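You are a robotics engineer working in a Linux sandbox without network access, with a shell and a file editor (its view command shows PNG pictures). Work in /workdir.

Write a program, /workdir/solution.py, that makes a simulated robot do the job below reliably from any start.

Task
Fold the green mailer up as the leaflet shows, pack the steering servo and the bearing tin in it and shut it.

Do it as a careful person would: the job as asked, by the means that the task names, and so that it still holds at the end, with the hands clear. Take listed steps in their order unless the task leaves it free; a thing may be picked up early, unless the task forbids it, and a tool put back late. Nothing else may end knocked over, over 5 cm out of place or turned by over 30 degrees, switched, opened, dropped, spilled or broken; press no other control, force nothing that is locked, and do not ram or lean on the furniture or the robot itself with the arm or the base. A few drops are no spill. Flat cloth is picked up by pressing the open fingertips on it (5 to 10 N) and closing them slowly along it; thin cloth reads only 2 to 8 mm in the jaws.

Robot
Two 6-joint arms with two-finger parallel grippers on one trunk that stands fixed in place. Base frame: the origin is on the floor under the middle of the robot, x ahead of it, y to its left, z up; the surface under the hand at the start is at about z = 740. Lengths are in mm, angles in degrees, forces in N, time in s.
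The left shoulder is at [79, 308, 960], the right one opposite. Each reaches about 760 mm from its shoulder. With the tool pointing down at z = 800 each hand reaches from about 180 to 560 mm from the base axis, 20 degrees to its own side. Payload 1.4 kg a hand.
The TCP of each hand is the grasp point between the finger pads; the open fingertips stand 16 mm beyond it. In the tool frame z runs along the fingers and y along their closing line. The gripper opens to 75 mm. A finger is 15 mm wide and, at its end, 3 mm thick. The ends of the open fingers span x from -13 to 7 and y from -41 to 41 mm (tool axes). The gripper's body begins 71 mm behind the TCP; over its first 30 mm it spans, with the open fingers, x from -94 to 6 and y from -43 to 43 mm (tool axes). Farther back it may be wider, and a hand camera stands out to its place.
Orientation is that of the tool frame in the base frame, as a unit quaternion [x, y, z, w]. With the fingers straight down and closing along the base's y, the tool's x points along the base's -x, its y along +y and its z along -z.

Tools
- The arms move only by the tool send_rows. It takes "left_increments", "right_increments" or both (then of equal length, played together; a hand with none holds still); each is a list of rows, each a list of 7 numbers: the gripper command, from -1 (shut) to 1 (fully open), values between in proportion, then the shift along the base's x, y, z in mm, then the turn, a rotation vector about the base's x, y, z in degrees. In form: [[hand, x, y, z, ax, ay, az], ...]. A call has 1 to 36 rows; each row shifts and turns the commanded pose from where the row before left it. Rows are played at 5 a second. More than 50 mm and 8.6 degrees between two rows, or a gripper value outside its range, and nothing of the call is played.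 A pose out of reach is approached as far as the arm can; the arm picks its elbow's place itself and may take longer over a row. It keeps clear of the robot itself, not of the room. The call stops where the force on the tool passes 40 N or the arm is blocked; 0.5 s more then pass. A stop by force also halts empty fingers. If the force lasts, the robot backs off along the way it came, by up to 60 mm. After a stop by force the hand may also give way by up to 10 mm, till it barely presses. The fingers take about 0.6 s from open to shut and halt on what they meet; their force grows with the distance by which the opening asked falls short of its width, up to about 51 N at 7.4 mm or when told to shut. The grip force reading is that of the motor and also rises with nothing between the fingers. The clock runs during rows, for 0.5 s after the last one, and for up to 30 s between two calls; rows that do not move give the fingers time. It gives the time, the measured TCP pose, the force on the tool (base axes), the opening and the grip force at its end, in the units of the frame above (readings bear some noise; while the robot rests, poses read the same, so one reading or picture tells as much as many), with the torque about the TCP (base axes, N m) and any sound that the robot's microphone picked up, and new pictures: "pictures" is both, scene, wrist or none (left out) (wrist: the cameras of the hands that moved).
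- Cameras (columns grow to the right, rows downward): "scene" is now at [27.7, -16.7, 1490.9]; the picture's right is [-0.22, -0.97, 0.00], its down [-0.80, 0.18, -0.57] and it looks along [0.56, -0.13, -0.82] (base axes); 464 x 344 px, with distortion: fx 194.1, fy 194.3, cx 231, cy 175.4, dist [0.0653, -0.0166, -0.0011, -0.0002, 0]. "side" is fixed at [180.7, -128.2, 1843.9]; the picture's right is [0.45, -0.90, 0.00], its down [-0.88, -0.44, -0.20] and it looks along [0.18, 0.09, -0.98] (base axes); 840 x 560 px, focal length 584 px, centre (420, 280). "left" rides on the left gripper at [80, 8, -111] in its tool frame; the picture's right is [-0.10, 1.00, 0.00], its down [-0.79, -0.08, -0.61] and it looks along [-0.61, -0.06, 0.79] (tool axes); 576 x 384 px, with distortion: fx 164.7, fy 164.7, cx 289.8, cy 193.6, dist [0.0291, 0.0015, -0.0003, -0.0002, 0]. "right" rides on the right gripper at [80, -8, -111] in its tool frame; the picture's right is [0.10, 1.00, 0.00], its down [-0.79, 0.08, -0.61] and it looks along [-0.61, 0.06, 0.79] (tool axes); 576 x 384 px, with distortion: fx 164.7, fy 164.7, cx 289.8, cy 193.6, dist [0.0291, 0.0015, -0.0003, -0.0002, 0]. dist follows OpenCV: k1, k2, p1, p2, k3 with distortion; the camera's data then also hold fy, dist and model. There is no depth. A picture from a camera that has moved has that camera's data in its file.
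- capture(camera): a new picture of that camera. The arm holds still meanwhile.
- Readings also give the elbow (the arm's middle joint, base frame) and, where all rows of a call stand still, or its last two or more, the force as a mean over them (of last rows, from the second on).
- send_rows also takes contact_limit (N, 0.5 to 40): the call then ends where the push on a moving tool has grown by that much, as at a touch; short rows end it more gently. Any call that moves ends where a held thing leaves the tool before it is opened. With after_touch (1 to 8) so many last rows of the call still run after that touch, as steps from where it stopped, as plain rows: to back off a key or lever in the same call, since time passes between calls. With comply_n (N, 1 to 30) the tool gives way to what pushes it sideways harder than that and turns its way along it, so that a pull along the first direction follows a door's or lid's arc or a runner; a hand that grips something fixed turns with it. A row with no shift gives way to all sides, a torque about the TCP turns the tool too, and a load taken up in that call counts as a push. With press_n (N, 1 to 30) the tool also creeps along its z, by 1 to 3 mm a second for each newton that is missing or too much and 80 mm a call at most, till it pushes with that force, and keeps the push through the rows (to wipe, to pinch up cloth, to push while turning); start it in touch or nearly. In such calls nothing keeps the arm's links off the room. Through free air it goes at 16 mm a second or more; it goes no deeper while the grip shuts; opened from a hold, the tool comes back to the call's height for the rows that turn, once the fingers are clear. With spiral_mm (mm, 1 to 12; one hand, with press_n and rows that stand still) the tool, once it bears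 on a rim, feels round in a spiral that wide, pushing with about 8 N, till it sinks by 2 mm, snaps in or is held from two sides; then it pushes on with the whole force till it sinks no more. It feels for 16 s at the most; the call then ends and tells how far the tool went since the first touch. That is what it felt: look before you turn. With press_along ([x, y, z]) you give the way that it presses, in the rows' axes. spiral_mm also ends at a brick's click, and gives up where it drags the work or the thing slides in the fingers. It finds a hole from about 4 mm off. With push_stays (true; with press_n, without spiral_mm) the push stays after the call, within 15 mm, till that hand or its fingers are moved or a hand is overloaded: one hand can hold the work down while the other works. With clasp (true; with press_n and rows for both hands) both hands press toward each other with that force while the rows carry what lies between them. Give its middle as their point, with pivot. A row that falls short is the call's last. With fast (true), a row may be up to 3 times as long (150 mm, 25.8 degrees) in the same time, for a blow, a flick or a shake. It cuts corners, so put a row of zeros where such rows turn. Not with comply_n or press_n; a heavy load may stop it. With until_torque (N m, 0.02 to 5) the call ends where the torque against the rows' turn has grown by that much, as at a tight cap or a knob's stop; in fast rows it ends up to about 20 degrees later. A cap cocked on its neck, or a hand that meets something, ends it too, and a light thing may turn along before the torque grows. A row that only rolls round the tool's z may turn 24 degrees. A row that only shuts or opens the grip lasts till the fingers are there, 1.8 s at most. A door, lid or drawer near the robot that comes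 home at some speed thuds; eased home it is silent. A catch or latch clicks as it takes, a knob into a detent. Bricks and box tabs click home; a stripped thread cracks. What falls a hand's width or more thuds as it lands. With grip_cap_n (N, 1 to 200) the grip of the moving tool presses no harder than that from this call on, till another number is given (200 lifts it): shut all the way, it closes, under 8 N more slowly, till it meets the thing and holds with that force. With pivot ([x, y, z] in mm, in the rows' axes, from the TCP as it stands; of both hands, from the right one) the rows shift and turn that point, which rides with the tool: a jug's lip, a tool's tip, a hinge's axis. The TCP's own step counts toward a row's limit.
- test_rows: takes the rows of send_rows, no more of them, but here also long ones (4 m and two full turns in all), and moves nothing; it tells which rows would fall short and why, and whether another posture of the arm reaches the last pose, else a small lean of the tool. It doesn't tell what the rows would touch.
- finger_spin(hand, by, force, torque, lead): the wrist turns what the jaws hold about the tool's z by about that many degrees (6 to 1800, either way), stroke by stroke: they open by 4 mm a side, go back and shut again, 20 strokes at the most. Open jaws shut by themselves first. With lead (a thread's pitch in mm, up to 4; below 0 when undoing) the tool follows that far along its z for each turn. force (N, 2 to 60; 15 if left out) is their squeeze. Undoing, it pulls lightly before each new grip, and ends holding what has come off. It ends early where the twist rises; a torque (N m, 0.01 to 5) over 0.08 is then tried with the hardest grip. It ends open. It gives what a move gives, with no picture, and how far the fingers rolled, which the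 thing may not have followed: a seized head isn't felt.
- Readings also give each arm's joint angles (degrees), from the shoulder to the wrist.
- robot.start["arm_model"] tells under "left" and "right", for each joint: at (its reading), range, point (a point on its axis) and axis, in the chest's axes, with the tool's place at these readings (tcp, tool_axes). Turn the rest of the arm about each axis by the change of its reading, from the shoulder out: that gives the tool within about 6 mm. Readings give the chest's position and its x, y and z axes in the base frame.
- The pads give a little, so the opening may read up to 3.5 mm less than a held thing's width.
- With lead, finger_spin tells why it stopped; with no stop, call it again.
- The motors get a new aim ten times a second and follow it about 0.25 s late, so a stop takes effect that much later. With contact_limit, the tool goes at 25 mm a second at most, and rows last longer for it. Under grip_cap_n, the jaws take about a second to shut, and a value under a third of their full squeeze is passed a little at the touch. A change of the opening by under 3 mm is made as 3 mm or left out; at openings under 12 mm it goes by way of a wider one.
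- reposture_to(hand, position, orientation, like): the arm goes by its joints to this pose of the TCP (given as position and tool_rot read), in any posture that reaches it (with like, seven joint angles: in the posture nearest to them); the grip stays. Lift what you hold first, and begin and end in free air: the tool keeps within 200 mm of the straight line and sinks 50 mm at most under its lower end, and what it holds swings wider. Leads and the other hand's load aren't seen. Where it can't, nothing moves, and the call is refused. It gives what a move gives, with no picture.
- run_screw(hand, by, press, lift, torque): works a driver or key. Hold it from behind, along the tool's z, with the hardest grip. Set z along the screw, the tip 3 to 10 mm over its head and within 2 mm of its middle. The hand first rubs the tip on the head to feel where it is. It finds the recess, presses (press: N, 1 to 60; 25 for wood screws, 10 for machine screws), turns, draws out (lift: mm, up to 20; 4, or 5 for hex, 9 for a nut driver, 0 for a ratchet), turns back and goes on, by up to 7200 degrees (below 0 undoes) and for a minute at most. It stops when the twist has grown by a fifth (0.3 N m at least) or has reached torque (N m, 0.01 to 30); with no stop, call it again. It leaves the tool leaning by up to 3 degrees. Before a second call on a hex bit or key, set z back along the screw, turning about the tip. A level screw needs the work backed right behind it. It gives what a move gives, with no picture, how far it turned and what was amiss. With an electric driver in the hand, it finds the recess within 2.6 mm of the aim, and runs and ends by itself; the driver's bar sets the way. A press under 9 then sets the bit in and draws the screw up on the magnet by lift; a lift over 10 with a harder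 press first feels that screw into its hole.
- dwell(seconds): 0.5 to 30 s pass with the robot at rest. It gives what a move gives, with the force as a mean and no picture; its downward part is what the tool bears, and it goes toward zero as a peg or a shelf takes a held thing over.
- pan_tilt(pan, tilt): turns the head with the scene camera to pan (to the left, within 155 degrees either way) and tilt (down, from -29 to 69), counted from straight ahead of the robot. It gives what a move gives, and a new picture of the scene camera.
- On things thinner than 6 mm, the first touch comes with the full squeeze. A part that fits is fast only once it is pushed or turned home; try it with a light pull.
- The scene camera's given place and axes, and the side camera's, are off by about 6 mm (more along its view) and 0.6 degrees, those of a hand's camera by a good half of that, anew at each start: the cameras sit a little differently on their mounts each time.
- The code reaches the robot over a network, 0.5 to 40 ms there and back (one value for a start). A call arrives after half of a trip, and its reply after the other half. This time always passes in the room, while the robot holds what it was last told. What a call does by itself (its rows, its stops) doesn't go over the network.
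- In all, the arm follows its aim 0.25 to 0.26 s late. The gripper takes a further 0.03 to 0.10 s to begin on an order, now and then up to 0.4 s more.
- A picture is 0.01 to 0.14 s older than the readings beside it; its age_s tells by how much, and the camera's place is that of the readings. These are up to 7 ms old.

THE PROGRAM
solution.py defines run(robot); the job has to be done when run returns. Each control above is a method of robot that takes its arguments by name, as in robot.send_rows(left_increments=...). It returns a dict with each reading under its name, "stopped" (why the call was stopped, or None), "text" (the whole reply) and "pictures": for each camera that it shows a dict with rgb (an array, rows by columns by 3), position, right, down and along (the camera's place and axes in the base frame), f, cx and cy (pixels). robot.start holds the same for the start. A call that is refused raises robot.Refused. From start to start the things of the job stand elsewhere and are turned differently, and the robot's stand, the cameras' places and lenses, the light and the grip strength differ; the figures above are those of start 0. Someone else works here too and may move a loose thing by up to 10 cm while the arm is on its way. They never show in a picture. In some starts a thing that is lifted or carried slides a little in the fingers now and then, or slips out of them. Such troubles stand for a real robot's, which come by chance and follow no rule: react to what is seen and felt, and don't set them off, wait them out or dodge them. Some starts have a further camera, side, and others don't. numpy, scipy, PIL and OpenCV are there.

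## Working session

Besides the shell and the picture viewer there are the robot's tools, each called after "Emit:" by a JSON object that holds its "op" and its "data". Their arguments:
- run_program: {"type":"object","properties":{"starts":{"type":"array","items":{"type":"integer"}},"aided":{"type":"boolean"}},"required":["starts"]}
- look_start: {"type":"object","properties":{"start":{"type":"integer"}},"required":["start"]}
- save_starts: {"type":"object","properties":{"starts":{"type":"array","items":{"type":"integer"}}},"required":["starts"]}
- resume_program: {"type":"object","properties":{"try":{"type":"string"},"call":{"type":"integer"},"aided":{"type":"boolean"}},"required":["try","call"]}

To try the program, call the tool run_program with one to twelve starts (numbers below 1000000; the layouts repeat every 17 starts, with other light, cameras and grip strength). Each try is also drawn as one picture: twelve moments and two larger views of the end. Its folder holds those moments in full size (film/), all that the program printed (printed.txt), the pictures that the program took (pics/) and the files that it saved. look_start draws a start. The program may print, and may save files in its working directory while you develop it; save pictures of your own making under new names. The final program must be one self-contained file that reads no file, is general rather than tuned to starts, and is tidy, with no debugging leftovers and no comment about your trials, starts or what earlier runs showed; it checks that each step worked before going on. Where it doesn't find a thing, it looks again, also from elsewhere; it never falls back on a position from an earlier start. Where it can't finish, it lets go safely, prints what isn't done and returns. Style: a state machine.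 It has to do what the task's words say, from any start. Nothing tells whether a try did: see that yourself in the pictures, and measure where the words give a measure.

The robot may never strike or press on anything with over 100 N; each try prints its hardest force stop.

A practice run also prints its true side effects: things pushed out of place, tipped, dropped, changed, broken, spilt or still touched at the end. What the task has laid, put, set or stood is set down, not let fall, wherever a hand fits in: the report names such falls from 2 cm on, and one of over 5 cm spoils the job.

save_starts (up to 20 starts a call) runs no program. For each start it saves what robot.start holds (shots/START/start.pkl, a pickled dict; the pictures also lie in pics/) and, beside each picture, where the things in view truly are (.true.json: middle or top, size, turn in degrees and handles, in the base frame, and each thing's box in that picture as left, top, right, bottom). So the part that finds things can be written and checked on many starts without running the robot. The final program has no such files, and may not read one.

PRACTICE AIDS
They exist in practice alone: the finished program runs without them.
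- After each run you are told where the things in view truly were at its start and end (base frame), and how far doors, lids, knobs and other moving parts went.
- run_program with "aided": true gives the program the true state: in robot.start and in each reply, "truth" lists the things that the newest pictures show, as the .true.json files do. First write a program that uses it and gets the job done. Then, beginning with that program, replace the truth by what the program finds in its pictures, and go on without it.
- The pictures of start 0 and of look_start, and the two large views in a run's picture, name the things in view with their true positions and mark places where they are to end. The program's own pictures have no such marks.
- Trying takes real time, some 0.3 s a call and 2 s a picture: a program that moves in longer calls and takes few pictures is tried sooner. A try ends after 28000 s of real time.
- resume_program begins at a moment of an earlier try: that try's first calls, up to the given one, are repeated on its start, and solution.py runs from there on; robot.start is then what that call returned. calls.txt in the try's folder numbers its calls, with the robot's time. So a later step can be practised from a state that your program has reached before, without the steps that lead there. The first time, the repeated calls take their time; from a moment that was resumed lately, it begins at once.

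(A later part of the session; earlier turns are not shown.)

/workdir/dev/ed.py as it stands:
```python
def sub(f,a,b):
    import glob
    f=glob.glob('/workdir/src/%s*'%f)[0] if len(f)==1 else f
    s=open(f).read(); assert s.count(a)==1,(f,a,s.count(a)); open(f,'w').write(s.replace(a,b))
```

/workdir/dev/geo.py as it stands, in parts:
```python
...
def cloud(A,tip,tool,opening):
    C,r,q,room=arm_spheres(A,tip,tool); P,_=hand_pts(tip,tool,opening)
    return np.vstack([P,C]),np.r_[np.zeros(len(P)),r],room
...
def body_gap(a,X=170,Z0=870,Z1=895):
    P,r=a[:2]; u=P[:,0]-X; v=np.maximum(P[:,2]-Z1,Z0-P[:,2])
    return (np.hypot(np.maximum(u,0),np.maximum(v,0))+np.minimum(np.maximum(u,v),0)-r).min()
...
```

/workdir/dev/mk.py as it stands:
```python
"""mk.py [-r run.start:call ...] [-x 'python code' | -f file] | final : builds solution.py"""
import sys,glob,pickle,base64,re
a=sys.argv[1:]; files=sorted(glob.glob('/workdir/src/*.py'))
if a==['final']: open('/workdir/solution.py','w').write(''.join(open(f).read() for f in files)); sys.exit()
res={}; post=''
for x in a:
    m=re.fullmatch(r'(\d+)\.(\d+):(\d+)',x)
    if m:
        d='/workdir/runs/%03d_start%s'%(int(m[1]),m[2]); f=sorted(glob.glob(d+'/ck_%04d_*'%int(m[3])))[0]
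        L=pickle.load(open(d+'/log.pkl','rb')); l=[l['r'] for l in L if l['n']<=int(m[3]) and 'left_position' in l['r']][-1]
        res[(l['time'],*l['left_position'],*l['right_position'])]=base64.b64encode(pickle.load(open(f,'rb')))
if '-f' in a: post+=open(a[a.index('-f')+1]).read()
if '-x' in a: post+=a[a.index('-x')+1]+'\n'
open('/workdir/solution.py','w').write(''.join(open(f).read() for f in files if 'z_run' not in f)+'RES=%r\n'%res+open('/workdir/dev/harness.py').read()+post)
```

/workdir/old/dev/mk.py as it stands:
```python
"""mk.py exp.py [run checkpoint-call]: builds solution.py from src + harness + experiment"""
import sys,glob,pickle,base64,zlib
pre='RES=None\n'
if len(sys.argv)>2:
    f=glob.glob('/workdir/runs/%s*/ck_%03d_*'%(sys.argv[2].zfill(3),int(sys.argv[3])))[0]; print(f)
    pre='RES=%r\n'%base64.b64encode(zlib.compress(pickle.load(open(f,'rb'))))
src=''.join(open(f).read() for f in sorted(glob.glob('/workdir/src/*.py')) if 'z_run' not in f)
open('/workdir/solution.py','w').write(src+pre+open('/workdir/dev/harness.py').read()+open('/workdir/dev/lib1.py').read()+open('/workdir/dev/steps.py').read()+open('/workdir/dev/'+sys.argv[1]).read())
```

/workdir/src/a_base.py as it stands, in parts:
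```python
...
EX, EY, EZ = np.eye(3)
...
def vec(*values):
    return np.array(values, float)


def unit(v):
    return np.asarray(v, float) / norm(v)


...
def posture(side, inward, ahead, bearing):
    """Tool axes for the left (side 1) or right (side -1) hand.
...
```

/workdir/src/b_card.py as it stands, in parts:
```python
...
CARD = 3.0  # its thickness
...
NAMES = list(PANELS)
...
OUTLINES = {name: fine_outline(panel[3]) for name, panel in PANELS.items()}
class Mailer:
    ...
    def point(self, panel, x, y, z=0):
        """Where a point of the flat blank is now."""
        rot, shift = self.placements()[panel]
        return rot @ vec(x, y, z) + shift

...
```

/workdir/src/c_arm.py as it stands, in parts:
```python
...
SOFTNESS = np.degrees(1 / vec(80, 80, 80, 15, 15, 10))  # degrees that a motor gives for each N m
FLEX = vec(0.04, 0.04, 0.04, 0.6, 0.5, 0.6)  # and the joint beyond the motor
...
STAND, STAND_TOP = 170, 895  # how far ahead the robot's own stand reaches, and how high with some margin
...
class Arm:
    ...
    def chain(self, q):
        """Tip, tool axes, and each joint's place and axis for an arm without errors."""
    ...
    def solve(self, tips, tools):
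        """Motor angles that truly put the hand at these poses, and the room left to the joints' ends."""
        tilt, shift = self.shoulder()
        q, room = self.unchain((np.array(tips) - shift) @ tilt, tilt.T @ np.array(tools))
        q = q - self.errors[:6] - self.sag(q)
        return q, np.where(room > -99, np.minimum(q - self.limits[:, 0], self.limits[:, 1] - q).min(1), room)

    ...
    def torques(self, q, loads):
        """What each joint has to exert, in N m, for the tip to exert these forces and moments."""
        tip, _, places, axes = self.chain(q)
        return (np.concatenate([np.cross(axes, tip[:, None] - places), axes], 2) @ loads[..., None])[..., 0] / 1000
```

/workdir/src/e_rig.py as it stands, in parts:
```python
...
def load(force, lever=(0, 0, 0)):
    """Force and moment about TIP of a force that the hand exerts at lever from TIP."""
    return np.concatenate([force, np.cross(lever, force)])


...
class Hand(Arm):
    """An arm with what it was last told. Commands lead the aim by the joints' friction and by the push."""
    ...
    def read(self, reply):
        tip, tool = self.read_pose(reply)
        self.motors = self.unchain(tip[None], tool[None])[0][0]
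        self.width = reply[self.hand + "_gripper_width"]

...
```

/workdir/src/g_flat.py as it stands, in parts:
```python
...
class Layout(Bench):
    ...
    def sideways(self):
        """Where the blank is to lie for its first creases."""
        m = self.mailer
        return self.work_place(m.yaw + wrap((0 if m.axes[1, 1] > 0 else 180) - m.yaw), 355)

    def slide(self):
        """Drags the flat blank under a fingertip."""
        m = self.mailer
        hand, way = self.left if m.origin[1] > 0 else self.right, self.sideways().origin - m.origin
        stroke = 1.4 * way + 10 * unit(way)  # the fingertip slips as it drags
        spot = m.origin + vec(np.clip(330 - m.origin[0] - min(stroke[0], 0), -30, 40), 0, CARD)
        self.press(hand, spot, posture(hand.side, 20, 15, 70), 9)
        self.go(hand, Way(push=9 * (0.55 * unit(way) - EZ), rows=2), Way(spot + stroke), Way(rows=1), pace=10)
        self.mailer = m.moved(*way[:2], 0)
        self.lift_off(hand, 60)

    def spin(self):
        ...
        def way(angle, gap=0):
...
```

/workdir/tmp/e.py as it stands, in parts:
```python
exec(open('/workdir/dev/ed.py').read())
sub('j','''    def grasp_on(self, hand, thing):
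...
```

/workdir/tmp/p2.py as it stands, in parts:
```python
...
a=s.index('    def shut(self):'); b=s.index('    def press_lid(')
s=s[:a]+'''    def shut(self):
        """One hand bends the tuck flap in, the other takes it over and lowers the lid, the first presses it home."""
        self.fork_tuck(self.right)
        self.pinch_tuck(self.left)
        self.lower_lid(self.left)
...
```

View /workdir/tmp/a.png

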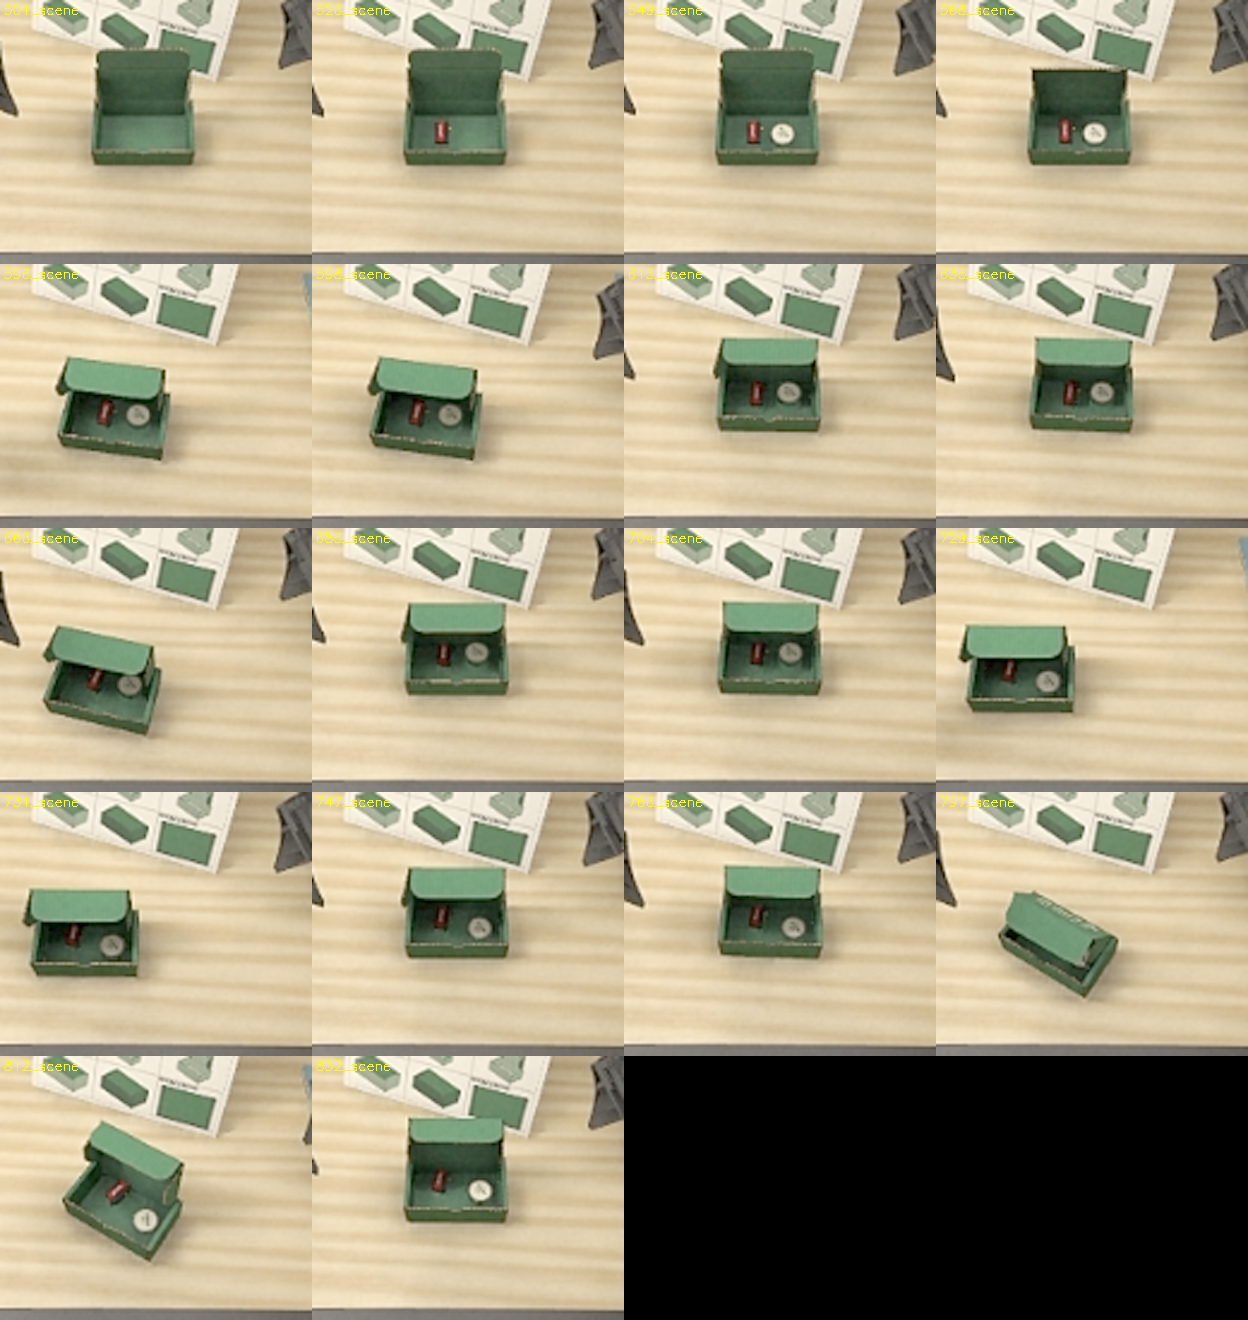

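```bash
cd /workdir && cat dev/geo.py; cat dev/dry.py | head -70; cat dev/sum.py; cat src/h_fold.py
```

```text
# dev-only geometry: hand shape, clearances
from scipy.spatial import cKDTree
def finger_pts(sgn,opening):
    o=[]
    for h in np.r_[0:24:4,24:66:7]:
        th=np.interp(h,[0,20,40,62],[3,7,13,22]); x0=np.interp(h,[0,45,62],[-6,-49,-87]); x1=np.interp(h,[0,20],[6,9])
        for x in np.linspace(x0,x1,max(3,int((x1-x0)/8))):
            for y in(0,th): o.append((x,sgn*(opening/2+y),-h))
    return np.array(o)
def boxpts(lo,hi,p=14):
    g=np.stack(np.meshgrid(*[np.linspace(a,b,max(2,int((b-a)/p)+1)) for a,b in zip(lo,hi)]),-1).reshape(-1,3)
    return g[((g==lo)|(g==hi)).any(1)]
BODY=np.vstack([boxpts((-93,-45,-100),(7,45,-70)),[(-43+29*np.cos(a),29*np.sin(a),-h) for a in np.arange(0,6.28,.52) for h in range(100,170,16)],boxpts((66,-22,-158),(108,22,-114)),boxpts((-10,-10,-150),(66,10,-135))])
def hand_pts(tip,tool,opening):
    P=np.vstack([finger_pts(1,opening),finger_pts(-1,opening),BODY]); return P@tool.T+tip,-P[:,2]
def arm_spheres(A,tip,tool):
    q,room=A.unchain(tip[None],tool[None]); P=A.chain(q)[2][0]
    C=[P[5],P[4],P[3],(P[3]+P[4])/2]+[P[2]+(P[3]-P[2])*t for t in np.arange(0,1,.15)]
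    return np.array(C),np.array([32,36,40,36]+[45]*7),q[0],room[0]
def cloud(A,tip,tool,opening):
    C,r,q,room=arm_spheres(A,tip,tool); P,_=hand_pts(tip,tool,opening)
    return np.vstack([P,C]),np.r_[np.zeros(len(P)),r],room
def pair_gap(a,b):
    n=11; d=cKDTree(a[0][:-n]).query(b[0][:-n])[0].min()
    d=min(d,(norm(a[0][-n:,None]-b[0],axis=2)-a[1][-n:,None]-b[1]).min(),(norm(b[0][-n:,None]-a[0],axis=2)-b[1][-n:,None]-a[1]).min()); return d
def body_gap(a,X=170,Z0=870,Z1=895):
    P,r=a[:2]; u=P[:,0]-X; v=np.maximum(P[:,2]-Z1,Z0-P[:,2])
    return (np.hypot(np.maximum(u,0),np.maximum(v,0))+np.minimum(np.maximum(u,v),0)-r).min()
def poly_dist(P,outline):
    o=np.array(outline,float); a=o; b=np.roll(o,-1,0); d=b-a; p=P[:,None,:2]
    t=np.clip(((p-a)*d).sum(2)/(d*d).sum(1),0,1); e=norm(p-a-t[...,None]*d,axis=2).min(1)
    ins=(((a[:,1]>p[...,1])!=(b[:,1]>p[...,1]))&(p[...,0]<a[:,0]+(p[...,1]-a[:,1])*d[:,0]/(d[:,1]+1e-12))).sum(1)%2==1
    return np.hypot(np.where(ins,0,e),np.maximum(abs(P[:,2]-1.5)-1.5,0))
def card_gaps(m,P,r=0):
    return {n:(poly_dist((P-t)@R,PANELS[n][3])-r).min() for n,(R,t) in m.placements().items()}
"""dry.py layouts [last-state]: kinematic run of the whole state machine; prints tight gaps"""
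import traceback
exec(open('/workdir/dev/load.py').read()); exec(open('/workdir/dev/geo.py').read())
job_=None; NEAR={6:260,9:245,10:305,12:305,4:255,7:230}; FAR={0:710,5:585,14:590,16:585,13:630,3:630}
found={}; EXPECT={}; LOW={}
_b=Bench.behind
def behind(s,crease,angle,*a,**k):
    w=_b(s,crease,angle,*a,**k); EXPECT[id(w.tip)]=(w,s.mailer.copy(**{crease:angle})); return w
Bench.behind=behind
_c=cradle
def cradle(m,*a):
    w=_c(m,*a); EXPECT[id(w.tip)]=(w,m.copy()); return w
def where():
    st=[f for f in traceback.extract_stack() if '/src/' in f.filename and f.name not in('go','step','run')]; return '>'.join(f.name for f in st[:3])+':%d'%st[min(2,len(st)-1)].lineno
def dry_move(self,paths,pace=30,swing=7,**o):
    tr={h:h.trace(w,pace,swing) for h,w in paths.items()}; n=max(len(t[0]) for t in tr.values()); W=where(); m=JOB.mailer
    ms=None
    for h,ways in paths.items():
        if any(id(w.tip) in EXPECT for w in ways):
            ms=[];cur=m
            for i,w in enumerate(ways):
                cur=EXPECT.get(id(w.tip),(0,cur))[1]; ms+=[cur]*(len(h.trace(ways[:i+1],pace,swing)[0])-len(ms))
    free=ms or not any(abs(t[2]).max()>0 for t in tr.values()) or 'withdraw' in W or 'park' in W or 'stand_by' in W
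    def note(k,v,i):
        lim=45 if k=='pair' else 25 if 'body' in k else 5 if '.J' in k else -1 if 'tip' in k else 10
        if v<lim and v<found.get((W,k),(1e9,))[0]: found[W,k]=(v,i,n,N)
    for i in range(n):
        cl={}
        if ms: m=ms[min(i,len(ms)-1)]
        for h in self.hands:
            q,op,pu=[a[min(i,len(a)-1)] for a in tr[h]] if h in tr else (h.aim,h.opening,h.push)
            tip,tool=[a[0] for a in h.pose(q[None])]
            qc=q+(SOFTNESS+FLEX)*h.torques(q[None],pu[None])[0]; tc,Rc=[a[0] for a in h.chain(qc[None])[:2]]
            cl[h]=cloud(h,tc,Rc,op); s=h.mark
            if h not in tr: continue
            rm=np.minimum(qc-h.limits[:,0],h.limits[:,1]-qc); note(s+'.J%d'%(rm.argmin()+1),rm.min(),i); note(s+'.body',body_gap(cl[h]),i)
            c=cloud(h,tip,tool,op); hh=np.r_[hand_pts(tip,tool,op)[1],np.full(11,300)]
            note(s+'.table',((c[0][:,2]-c[1]-740)[hh>25]).min(),i)
            if JOB.table: note(s+'.leaflet',(JOB.table.far+.2*(c[0][:,2]-740)-c[0][:,0]-c[1])[(abs(c[0][:,1])<300)&(c[0][:,2]<1050)].min(initial=99),i)
            for th in JOB.things:
                if th.place is not None and 'pack' not in W and 'clear' not in W and not JOB.in_box(th): note(s+'.'+th.name[:5],(np.hypot(np.maximum(norm(c[0][:,:2]-th.place[:2],axis=1)-28,0),np.maximum(c[0][:,2]-760,0))-c[1]).min(),i)
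            lo=c[0][c[0][:,2]-c[1]<768]
            if len(lo): k=W.split('>')[0].split(':')[0]; LOW[k]=max(LOW.get(k,(0,0)),tuple(abs(lo[abs(lo[:,1]).argmax()][1::-1]).round()))
            if m and free:
              for nm,(R_,t) in m.placements().items():
                if all(abs(m.angles[k])<1 for k in lineage(nm)): continue
                d=poly_dist((c[0]-t)@R_,PANELS[nm][3])-c[1]; note(s+'.'+nm,d[hh>25].min(),i)
                if any(k in W for k in('approach','withdraw','stand_by','park','pack')): note(s+'.tip-'+nm,d[hh<=25].min()-8,i)
        note('pair',pair_gap(*cl.values()),i)
    for h,t in tr.items():
        h.aim,h.opening,h.push=t[0][-1],t[1][-1],t[2][-1]; h.motors=h.aim+FLEX*h.torques(h.aim[None],h.push[None])[0]; h.heading=np.zeros(6)
        h.width=JOB.held[1].width if JOB.held else max(h.opening,3)
    self.heard='click, click'
Rig.move=dry_move; Rig.settle=Rig.wait=Rig.look=Rig.survey=lambda *a,**k:None
Bench.confirm=lambda *a:None; Bench.observe=lambda job,*hands: job.stand_by(*hands)
def spot(th,*a): return True
Thing.spot=spot
def learn(job):
    T=things(N); job.park(*job.hands); t=T['green mailer']; job.mailer=Mailer([*t['centre'][:2],740],t['yaw'])
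    for th in job.things: th.place=vec(*T[th.name]['centre'][:2],740); th.yaw=T[th.name]['yaw']
    job.table=tb=Table.__new__(Table); tb.near=NEAR.get(N,190); tb.far=FAR.get(N,700); tb.grid=level_grid(*FIELD,740,5); tb.room=np.full(tb.grid.shape[:2],99.)
Job.learn=learn
ROUTES={}; _r=Bench.route
def route(job,hand,b,f,l,a):
    w=_r(job,hand,b,f,l,a); c=job.clearance(hand,w); d=len(w)>len(b)+len(a)+2
    if d or c<15: ROUTES.setdefault(where().split(':')[0],[]).append('%d%s %.0f>%.0f%s'%(N,hand.mark,job.clearance(hand,[*b,f,l,*a]),c,tuple(map(int,(w[len(b)+1].tip-f.tip)[::2])) if d else ''))
    return w
Bench.route=route
def recover(job): return ('give_up',)
Job.recover=recover
"""sum.py run: short logs"""
import sys,glob,re
for d in sorted(glob.glob('/workdir/runs/%03d_*'%int(sys.argv[1])),key=lambda d:int(d.split('start')[1])):
    out=[]; 
    for l in open(d+'/log.txt').read().split('\n'):
        m=re.match(r'(\d+) (\w+) ?(\w*)',l)
        if m: out.append('%s:%s%s'%(m[1],m[2].replace('crack_','c').replace('fold_','f').replace('make_',''),m[3][:1].upper() if m[2]!='END' else l[l.index('END')+3:]))
        elif '!!' in l: 'is folded' in l or out.append('\n   !!'+l[5:].replace('the force on the tool passed its limit at','')[:85]+'\n  ')
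        elif 'Traceback' in l or 'Error' in l: out.append('\n'+l)
        elif 'table' in l: out.append('T'+l[10:].replace('.0','').replace(' ','-'))
        elif 'spot' in l:
            w=l.split()
            if float(w[4])<.55: out.append('[%s %s %s]'%(w[2][0],w[3],w[4]))
        elif 'heard' in l:
            if 'click, click' not in l: out.append('['+l.strip()+']')
        else:
            bad=[x for x in re.findall(r'(\w+=-?\d+\(([+-]\d+)\))',l) if abs(int(x[1]))>(14 if x[0][1]=='e' else 7) and x[0][:2] not in('tL','tR','iL','iR')]; e=re.search(r' e\((-?\d+),(-?\d+)\)',l); t=re.search(r'TILT(\d+)',l)
            if bad or (e and max(abs(int(e[1])),abs(int(e[2])))>4) or (t and int(t[1])>4): out.append('['+' '.join([x[0] for x in bad]+[e[0].strip()]*bool(e)+([t[0]] if t else []))+']')
    t=' '.join(out).split('\n'); o=[]; seen={}
    for x in t:
        k=re.sub(r'-?[\d.]+','',x); seen[k]=seen.get(k,0)+1
        if seen[k]<3: o.append(x)
    print(d.split('_')[1],'\n'.join(o))
# ------------------------------------------------------------------ steps: folding
# A crease holds stiffly till it cracks, and then springs back by about two fifths. So each one is
# cracked first, then folded far beyond its angle and held there for a while.

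class Folding(Layout):
    """The front and back walls, the ears and the rolled side walls."""

    def crack_front(self):
        """Pinches the front wall between its edge and the base, and rocks the hand to bend it up."""
        m, hand = self.mailer, self.lid_side()
        x, axis, inward = -35 * np.sign(m.axes[0, 0]), -m.axes[:, 0], m.axes[:, 1]

        def pinch(angle, gap=0):
            heel = m.to_world([x, np.interp(angle, [12, 25], [-49, -52]), 2.5])
            edge = m.copy(front=angle).point("front", x, -113 - gap)
            tool = frame(toward(np.cross(axis, edge - heel), -EZ), x * m.axes[:, 0])
            return (heel + edge) / 2, tool, (heel - edge) / 2

        def rocked(angle):
            tip, tool, to_heel = pinch(angle)
            lift = np.interp(angle, [0, 17, 25, 35], [0, 6, 5, 2.5])
            on_heel = load(-(np.interp(angle, [26, 38], [22, 14]) + lift) * EZ, to_heel)
            on_edge = load(lift * turn(axis, angle) @ EZ + 5 * inward, -to_heel)
            return Way(tip, tool, push=on_heel + on_edge, rows=1)

        tip, tool, to_heel = pinch(0, 6)
        self.approach(hand, tip + 70 * EZ, tool, 70)
        self.confirm(hand)
        self.descend(hand, tip + 8 * EZ, tool, 20)
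        self.go(hand, Way(tip, rows=2), Way(push=load(-7 * EZ, 0.3 * to_heel)), Way(rows=1))
        tip, tool, to_heel = pinch(0)
        bearing_down = load(-22 * EZ, 0.8 * to_heel) + load(5 * inward)
        self.go(hand, Way(tip, tool, 58, rows=4), Way(rows=2), Way(push=bearing_down, rows=4), grip_cap_n=5)
        self.go(hand, Way(opening=45, rows=1), Way(rows=3), *map(rocked, range(2, 39, 4)), grip_cap_n=15)
        self.go(hand, Way(opening=72, push=RELAXED, rows=4), Way(hand.aimed()[0] + 60 * EZ), grip_cap_n=FULL_GRIP)
        m.angles["front"] = 10

    def fold_front(self):
        """Holds the base down, gets under the cracked front wall and pushes it up and over."""
        m, holder = self.mailer, self.lid_side()
        hand, x = self.other(holder), 40 * np.sign(m.axes[0, 0])
        tool = self.lean(hand, 40, 0, 0)

        def way(angle, effort=1):
            return self.behind("front", angle, "front", x, -100, tool, effort)

        self.press(holder, m.to_world([0, 40, CARD]), self.lean(holder, 35, 10, 30), 15)
        self.approach(hand, m.to_world([x, -151, 90]), tool, 0)
        self.descend(hand, m.to_world([x, -125, 6]), tool, 40)
        self.go(hand, Way(m.to_world([x, -98, 4]), rows=4), Way(rows=1))
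        self.go(hand, *map(way, np.linspace(15, 148, 30)), Way(rows=2))
        self.rig.wait(20)
        m.angles["front"] = 85
        self.go(hand, *[way(a, 0) for a in range(140, 59, -8)], Way(m.to_world([x, -110, 90])))
        self.lift_off(holder, 80)

    def crack_back(self):
        """Holds the back wall down and tips the base up by the front wall."""
        m, holder = self.mailer, self.lid_side()
        hand = self.other(holder)
        tool = self.over_front(hand, 0)
        self.press(holder, m.to_world([0, 88, CARD]), self.lean(holder, 48, 9, -8), 18)
        grip = self.grip_front(hand, -24 * np.sign(m.axes[0, 0]), 26, tool, check=False)
        way = self.tipping("back", grip, tool, 0.42)
        self.go(hand, *[way(a, np.interp(a, [0, 16, 28], [0, 3.5, 1.2])) for a in np.arange(2, 41, 2.5)], Way(rows=2))
        self.rig.wait(5)
        self.go(hand, *[way(a, 0) for a in np.linspace(36, 20, 5)], Way(opening=30, rows=3))
        tip, tool = hand.aimed()
        self.rig.move({hand: [hand.eased(tip + 45 * EZ - 15 * m.axes[:, 1], tool)],
                       holder: [Way(push=RELAXED, rows=4), Way(m.to_world([0, 110, 70]))]})
        return ("raise_back",)

    def raise_back(self):
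        """Holds the base down, which lifts the cracked lid, and raises the lid from under its far end."""
        m, hand = self.mailer, self.lid_side()
        holder, far = self.other(hand), np.sign(m.axes[0, 0])

        def way(angle, effort=1):
            tool = self.lean(hand, np.interp(angle, [25, 70], [50, 55]), 10, 0)
            return self.behind("back", angle, "tuck", 10 * far, 232, tool, effort)

        self.press(holder, m.to_world([15 * far, 15, CARD]), self.lean(holder, 15, 5, 0), 15, check=False)
        m.tipped, m.angles["back"] = False, max(m.angles["back"], 10)
        self.observe(hand)
        m = self.mailer
        if m.angles["back"] < 4:
            raise Trouble("the lid still lies flat")
        self.approach(hand, m.to_world([-15 * far, 295, 70]), way(0).tool, 0)
        self.go(hand, Way(m.to_world([-15 * far, 290, 10])), Way(rows=1))
        self.rig.settle([hand])
        self.go(hand, Way(m.to_world([-15 * far, 285, 5])), Way(m.to_world([10 * far, 238, 5]), rows=5), Way(rows=1))
        self.go(hand, *map(way, range(9, 88, 3)), Way(rows=2))
        self.rig.wait(15)
        m.angles["back"] = 46
        self.go(hand, *[way(a, 0) for a in range(82, 36, -5)], Way(m.to_world([-15 * far, 270, 110])))
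        self.lift_off(holder, 100)

    def set_upright(self):
        """Presses the base of a tipped box back onto the table."""
        m, hand = self.mailer, self.other(self.lid_side())
        self.press(hand, m.to_world([0, 15, CARD]), self.lean(hand, 15, 5, 0), 10)
        m.tipped = False
        self.lift_off(hand, 100)

    def fold_back(self):
        """Holds a side flap down and pushes the back wall up and over by the lid."""
        m, hand, holder = self.mailer, self.left, self.right

        def way(angle, effort=1, gap=0):
            ahead, bearing = np.interp(angle, [40, 90], [8.6, -5.2]), np.interp(angle, [40, 80, 140], [-15, -8, -42])
            x, tool = np.interp(angle, [65, 100], [-100, -50]), self.lean(hand, 60, ahead, bearing)
            pushing = self.behind("back", angle, "lid", x, 172, tool, effort, gap)
            down = -m.copy(back=angle).placements()["back"][0][:, 1]
            return pushing._replace(push=pushing.push + 0.5 * norm(pushing.push) * down)

        start, out = min(m.angles["back"], 65), self.outward(hand)
        self.press(holder, m.to_world([113, -29, CARD]), self.lean(holder, 52, 3, -2), 21)
        first = way(start - 10, 0, 4)
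        self.approach(hand, first.tip + 70 * out + 15 * EZ, first.tool, 0)
        self.go(hand, Way(first.tip, rows=5), *map(way, np.arange(start - 6, 151, 4)), Way(rows=2))
        self.rig.wait(20)
        m.angles["back"] = 85
        self.go(hand, *[way(a, 0) for a in range(144, 69, -6)], Way(way(72).tip + 90 * out + 10 * EZ))
        self.lift_off(holder, 50)

    def fold_ears(self, hand, walls):
        """Holds the base down and pushes the ears of these walls in, on a hand's side."""
        m, holder, s, out = self.mailer, self.other(hand), -hand.side, 45 * self.outward(hand)

        def way(wall, angle, effort=1, gap=0):
            name = wall + "_ear" + hand.mark
            y, leans = (72, [-20, 5, 17]) if wall == "back" else (-72, [22, 0, -12])
            tool = self.lean(hand, np.interp(angle, [30, 90], [28, 36]), np.interp(angle, [20, 90, 135], leans), -78)
            return self.behind(name, angle, name, 125 * s, y, tool, effort, gap)

        self.press(holder, m.to_world([-20 * s, 10, CARD]), self.lean(holder, 35, 12, 88), 15)
        for wall in walls:
            first = way(wall, 0, 0, 9)
            if wall == walls[0]:
                self.approach(hand, first.tip + 1.3 * out + 50 * EZ, first.tool, 0)
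            self.descend(hand, first.tip + out, first.tool, 10)
            self.go(hand, Way(first.tip, rows=4), Way(rows=1), *[way(wall, a) for a in range(0, 139, 6)], Way(rows=2))
            self.rig.wait(12)
            m.angles[wall + "_ear" + hand.mark] = 84
            self.go(hand, *[way(wall, a, 0) for a in range(130, 59, -10)], Way(way(wall, 60).tip + 1.3 * out + 10 * EZ))
        self.lift_off(holder, 8)

    def make_side(self, hand):
        """Raises a side wall, rolls it over the ears and clicks its tabs into the base."""
        holder, outer = self.other(hand), "outer" + hand.mark
        tool, cracked = self.lean(holder, 30, 6, 90), self.mailer.angles[outer] > 9
        if not cracked:
            self.press(hand, self.mailer.to_world([-128 * hand.side, -10, CARD]), self.lean(hand, 50, 36, -27), 12)
        grip = self.grip_front(holder, 47 * hand.side, 20, tool, upright=True, check=cracked)
        if not cracked:
            self.crack_side(hand, self.tipping(outer, grip, tool, 0.8))
        self.go(holder, Way(push=-8 * EZ), Way(rows=1))
        self.observe(hand)
        if self.mailer.angles[outer] < 6:
            raise Trouble(f"the {hand.hand} side flap still lies flat")
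        if self.mailer.angles["back"] < 82:
            self.right_back(hand)
        if self.curl(hand) > 80:
            self.roll_again(hand)
        else:
            self.roll_side(hand)
        self.mailer.roll(hand.mark)
        self.click_side(hand)
        self.release_front(holder)

    def note_locked(self):
        """Counts a side wall as locked once it stands by itself, since a loose one springs back."""
        for hand in self.hands:
            if self.mailer.angles["outer" + hand.mark] > 82:
                self.mailer.roll(hand.mark)
                self.locked.add(hand)

    def crack_side(self, hand, way):
        """Tips the box by its front wall while the hand holds its side flap down."""
        m, tipper, s = self.mailer, self.other(hand), -hand.side
        self.go(tipper, *[way(a, np.interp(a, [0, 16, 28], [0, 3, 2])) for a in np.arange(2, 48, 2.5)], Way(rows=2))
        self.rig.wait(6)
        self.go(tipper, *[way(a, 0) for a in np.linspace(43, 24, 5)])
        self.go(hand, Way(push=RELAXED, rows=4), Way(m.to_world([130 * s, -14, 28]), rows=3), Way(rows=1),
                Way(m.to_world([165 * s, -30, 60]), rows=3), Way(m.to_world([220 * s, -10, 110])))
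        self.go(tipper, *[way(a, 0) for a in np.linspace(20, 0, 6)])
        m.angles["outer" + hand.mark] = 14

    def right_back(self, hand):
        """Pushes the back wall upright by a wing, so that the side wall can roll over its ear."""
        m, out, tool = self.mailer, self.outward(hand), self.lean(hand, 55, -5, -10)

        def way(angle, effort, gap=0):
            return self.behind("back", angle, "wing" + hand.mark, -103 * hand.side, 168, tool, effort, gap)

        first = way(min(m.angles["back"], 76) - 6, 0, 3)
        self.approach(hand, first.tip + 60 * out, tool, 0)
        self.go(hand, Way(first.tip, rows=4), *[way(a, 0.3) for a in range(72, 93, 4)], Way(rows=2))
        m.angles["back"] = 86
        self.go(hand, *[way(a, 0) for a in range(88, 75, -4)], Way(way(76, 0).tip + 90 * out))

    def curl(self, hand):
        """How far a side wall's end is bent in by a roll that was broken off; else nought."""
        bend = self.mailer.angles["top" + hand.mark] + self.mailer.angles["inner" + hand.mark]
        return bend if bend > 25 else 0

    def rolling(self, hand, a, slack=1):
        """A waypoint for the side wall's three creases folded one after the other, by a degrees in all."""
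        m, s, out, curl = self.mailer, -hand.side, self.outward(hand), self.curl(hand)
        outer, top, inner = [name + hand.mark for name in ("outer", "top", "inner")]
        rolled = m.copy(**{outer: min(a, 91), top: min(max(a - 91, curl), 90), inner: max(a - 181, 0)})
        tool = self.lean(hand, np.interp(a, [30, 90, 165, 200, 240], [50, 42, 35, 15, 0]),
                         np.interp(a, [25, 70], [8, 30]), np.interp(a, [90, 200], [-10, 0]))
        normal, across = rolled.normal(inner), toward(tool[:, 1], out)
        pad = rolled.point(inner, 197 * s, -8) - normal * pad_reach(tool, across, normal)
        pad[2] = max(pad[2] - np.interp(a, [215, 240, 255], [0, 4, 0]), TABLE + 6 + stand_off(tool, EZ))
        room = 92.2 + slack * np.interp(a, [180, 215, 245, 270], [14, 8, 6, 0]) - s * m.to_own(pad)[0]
        opening = np.interp(a + curl, [45, 95], [0, 72]) if a < 150 else np.clip(room / (across @ out), 0, 72)
        force = np.interp(a, [10, 90, 112, 125, 180], [0.3, 1, 3.5, 1.8, 2.5]) * normal
        if a > 181:
            force = np.interp(a, [180, 200, 215, 240], [2.5, 4, 2.5, 0]) * normal * EZ
        return Way(pad + across * opening / 2, tool, opening, force, rows=1)

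    def roll_side(self, hand):
        """One finger carries the flap's end up, over and down; the other comes down outside the wall."""
        start, out = min(self.mailer.angles["outer" + hand.mark], 60), self.outward(hand)
        first = self.rolling(hand, start - 7)
        self.approach(hand, first.tip + 50 * out + 70 * EZ, first.tool, first.opening)
        self.go(hand, Way(first.tip + 45 * out + 4 * EZ), Way(first.tip + 38 * out, rows=2))
        self.go(hand, Way(first.tip, rows=5), Way(rows=1))
        for stretch in ((start - 3, 90, 22), (95, 165, 15), (169, 200, 9), (206, 245, 8)):
            self.go(hand, *[self.rolling(hand, a) for a in np.linspace(*stretch)], Way(rows=2))

    def roll_again(self, hand):
        """Stands a wall that has sprung back from a roll up with one finger, and tucks its end in with the other."""
        tool, out = self.rolling(hand, 165).tool, self.outward(hand)
        tip = self.mailer.to_world([-92 * hand.side, -8, 28]) - 36 * toward(tool[:, 1], out)
        self.approach(hand, tip + 70 * out + 70 * EZ, tool, 72)
        self.go(hand, Way(tip + 70 * out), Way(tip, push=-4 * out - EZ, rows=12), Way(rows=2))
        self.go(hand, self.rolling(hand, 212, 0)._replace(push=-2 * out - EZ, rows=8), Way(rows=2))
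        self.go(hand, *[self.rolling(hand, a, 0) for a in np.linspace(216, 245, 8)], Way(rows=2))

    def click_side(self, hand):
        """Squeezes the double wall, then slides down it with an ever lighter grip till its tabs click."""
        m, tool = self.mailer, self.lean(hand, 0, 30, 0)

        def astride(width, height, opening, push=0, rows=2):
            return Way(m.to_world([-hand.side * (92.2 - width / 2), -8, height]), tool, opening, -push * EZ, rows)

        self.rig.heard = ""
        self.go(hand, astride(28, 22, 28), astride(20, 22, 20), astride(10, 22, 0), Way(rows=5), grip_cap_n=FULL_GRIP)
        for grip in (8, 9, 12, 6, 15):
            self.go(hand, astride(10, 22, 0, 10), astride(10, 12, 0, min(2 * grip, 20), rows=6), Way(rows=2),
                    grip_cap_n=grip)
            if self.rig.heard.count("click") >= 2:
                break
            self.go(hand, astride(10, 16, 0), Way(opening=15, rows=1), Way(rows=4), astride(12, 24, 15))
            self.go(hand, astride(10, 22, 0), Way(rows=6))
        if "click" in self.rig.heard:
            self.locked.add(hand)
        self.go(hand, astride(10, 22, 0), astride(10, 24, 35), Way(rows=2))
        clear = hand.aimed()[0] + 62 * EZ - 15 * m.axes[:, 1]
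        aside = clear + 110 * self.outward(hand) + 18 * EZ
        self.go(hand, Way(clear), Way(aside, self.lean(hand, 15, 15, 0)), grip_cap_n=FULL_GRIP)
```

```bash
cd /workdir && cat dev/load.py; sed -n 70,100p dev/dry.py; cat > tmp/t20.py <<'E'
exec(open('/workdir/dev/load.py').read()); exec(open('/workdir/dev/geo.py').read())
st=pickle.load(open('/workdir/shots/0/start.pkl','rb'))
h=Hand('left',st)
for y in (0,60,150,250):
    row=[]
    for x in range(240,341,15):
        tool=posture(1,20,15,70); g=[]
        for z,p in ((85,0),(8,0),(0,9)):
            q,room=h.solve([vec(x,y,743+z)],[tool]); qc=q+(SOFTNESS+FLEX)*h.torques(q,load(-p*EZ)[None]); t,R=[a[0] for a in h.chain(qc)[:2]]
            g.append(body_gap(cloud(h,t,R,0)))
        row.append('%d:%s/%d'%(x,'/'.join('%.0f'%a for a in g),room[0]))
    print(y,row)
E
python3 tmp/t20.py
```

```text
import glob,pickle,sys,time
for f in sorted(glob.glob('/workdir/src/*.py')): exec(compile(open(f).read(),f,'exec'))
np.set_printoptions(precision=1,suppress=True,linewidth=170)
def shot(n): return pickle.load(open(f'/workdir/shots/{n}/start.pkl','rb'))
def things(n):
    import json; o={}
    for f in glob.glob(f'/workdir/shots/{n}/pics/*.true.json'):
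        for t in json.load(open(f))['things']: o[t['name']]=t
    return o
Job.recover=recover
say=rep=lambda *a:None
class Fake:
    Refused=KeyError
for N in eval(sys.argv[1]):
    f=Fake(); f.start=shot(N); JOB=Job(f); seq=[]
    while JOB.state[0] not in('done','give_up',*sys.argv[2:]):
        if JOB.state[0]!='inspect': seq.append(JOB.state[0])
        JOB.state=JOB.step(*JOB.state)
    print(N,' '.join(seq),JOB.state[0])
by={}
for (W,k),(v,i,n,N) in found.items(): by.setdefault(W,[]).append('%s %.0f@%d/%d#%d'%(k,v,i,n,N))
for W,l in by.items(): print(' ',W,'; '.join(l))
print({k:tuple(map(int,v)) for k,v in LOW.items() if v[0]>250})

for k,v in ROUTES.items(): print('   route',k,v)
0 ['240:-8/2/7/43', '255:6/8/17/45', '270:18/20/21/47', '285:33/32/31/49', '300:48/45/41/51', '315:62/59/52/54', '330:77/73/64/56']
60 ['240:-8/3/6/30', '255:6/8/15/32', '270:18/20/18/34', '285:33/32/28/37', '300:48/45/39/39', '315:62/59/50/42', '330:76/73/62/45']
150 ['240:-9/4/5/14', '255:5/8/12/17', '270:18/21/15/20', '285:33/33/25/23', '300:48/45/36/26', '315:62/59/47/29', '330:76/73/60/32']
250 ['240:-9/4/3/6', '255:5/8/12/9', '270:18/21/15/13', '285:33/33/25/16', '300:48/45/36/19', '315:62/59/47/23', '330:76/73/60/27']
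```

```bash
cd /workdir && python3 - <<'E'
exec(open('/workdir/dev/ed.py').read())
sub('g','''        hand, way = self.left if m.origin[1] > 0 else self.right, self.sideways().origin - m.origin
        stroke = 1.4 * way + 10 * unit(way)  # the fingertip slips as it drags
        spot = m.origin + vec(np.clip(330 - m.origin[0] - min(stroke[0], 0), -30, 40), 0, CARD)
''','''        hand, way = self.left if m.origin[1] > 0 else self.right, self.sideways().origin - m.origin
        spot = m.origin + vec(np.clip(330 - m.origin[0] - min(1.4 * way[0], 0), -30, 40), 0, CARD)
        if spot[0] < STAND + 125:  # no room for the hand there, so another panel will have to do
            middles = [m.point(name, *OUTLINES[name].mean(0)[:2], CARD) for name in NAMES if "top" not in name]
            spot = min(middles, key=lambda middle: norm(middle - spot) + 5 * max(0, STAND + 125 - middle[0]))
        way *= min(1, (460 - spot[0]) / (1.4 * way[0])) if way[0] > 0 else 1
        stroke = 1.4 * way + 10 * unit(way)  # the fingertip slips as it drags
''')
E
grep -h "has moved" runs/*/log.txt runs/*/printed.txt | sed 's/^ *!! *//' | sort -n | awk '{printf "%s | ", $0}' | head -c 3000; python3 dev/mk.py
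```

```text
pack: the mailer has moved | pack: the mailer has moved | pack: the mailer has moved | pack: the mailer has moved | pack: the mailer has moved | pack: the mailer has moved | pack: the mailer has moved | 68 slide: the mailer has moved | 77 slide: the mailer has moved | 86 slide: the mailer has moved | 95 slide: the mailer has moved | 104 slide: the mailer has moved | 113 slide: the mailer has moved | 117 slide: the mailer has moved | 122 slide: the mailer has moved | 126 slide: the mailer has moved | 131 slide: the mailer has moved | 140 slide: the mailer has moved | 149 slide: the mailer has moved | 225 shift: the mailer has moved | 244 shift: the mailer has moved | 547 pack: the mailer has moved | 557 fold_wing: the mailer has moved | 558 shift: the mailer has moved | 567 shift: the mailer has moved | 573 pack: the mailer has moved | 576 shift: the mailer has moved | 580 fold_wing: the mailer has moved | 584 fold_wing: the mailer has moved | 585 shift: the mailer has moved | 594 shift: the mailer has moved | 599 pack: the mailer has moved | 606 fold_wing: the mailer has moved | 623 pack: the mailer has moved | 627 fold_wing: the mailer has moved | 628 fold_wing: the mailer has moved | 647 pack: the mailer has moved | 
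```

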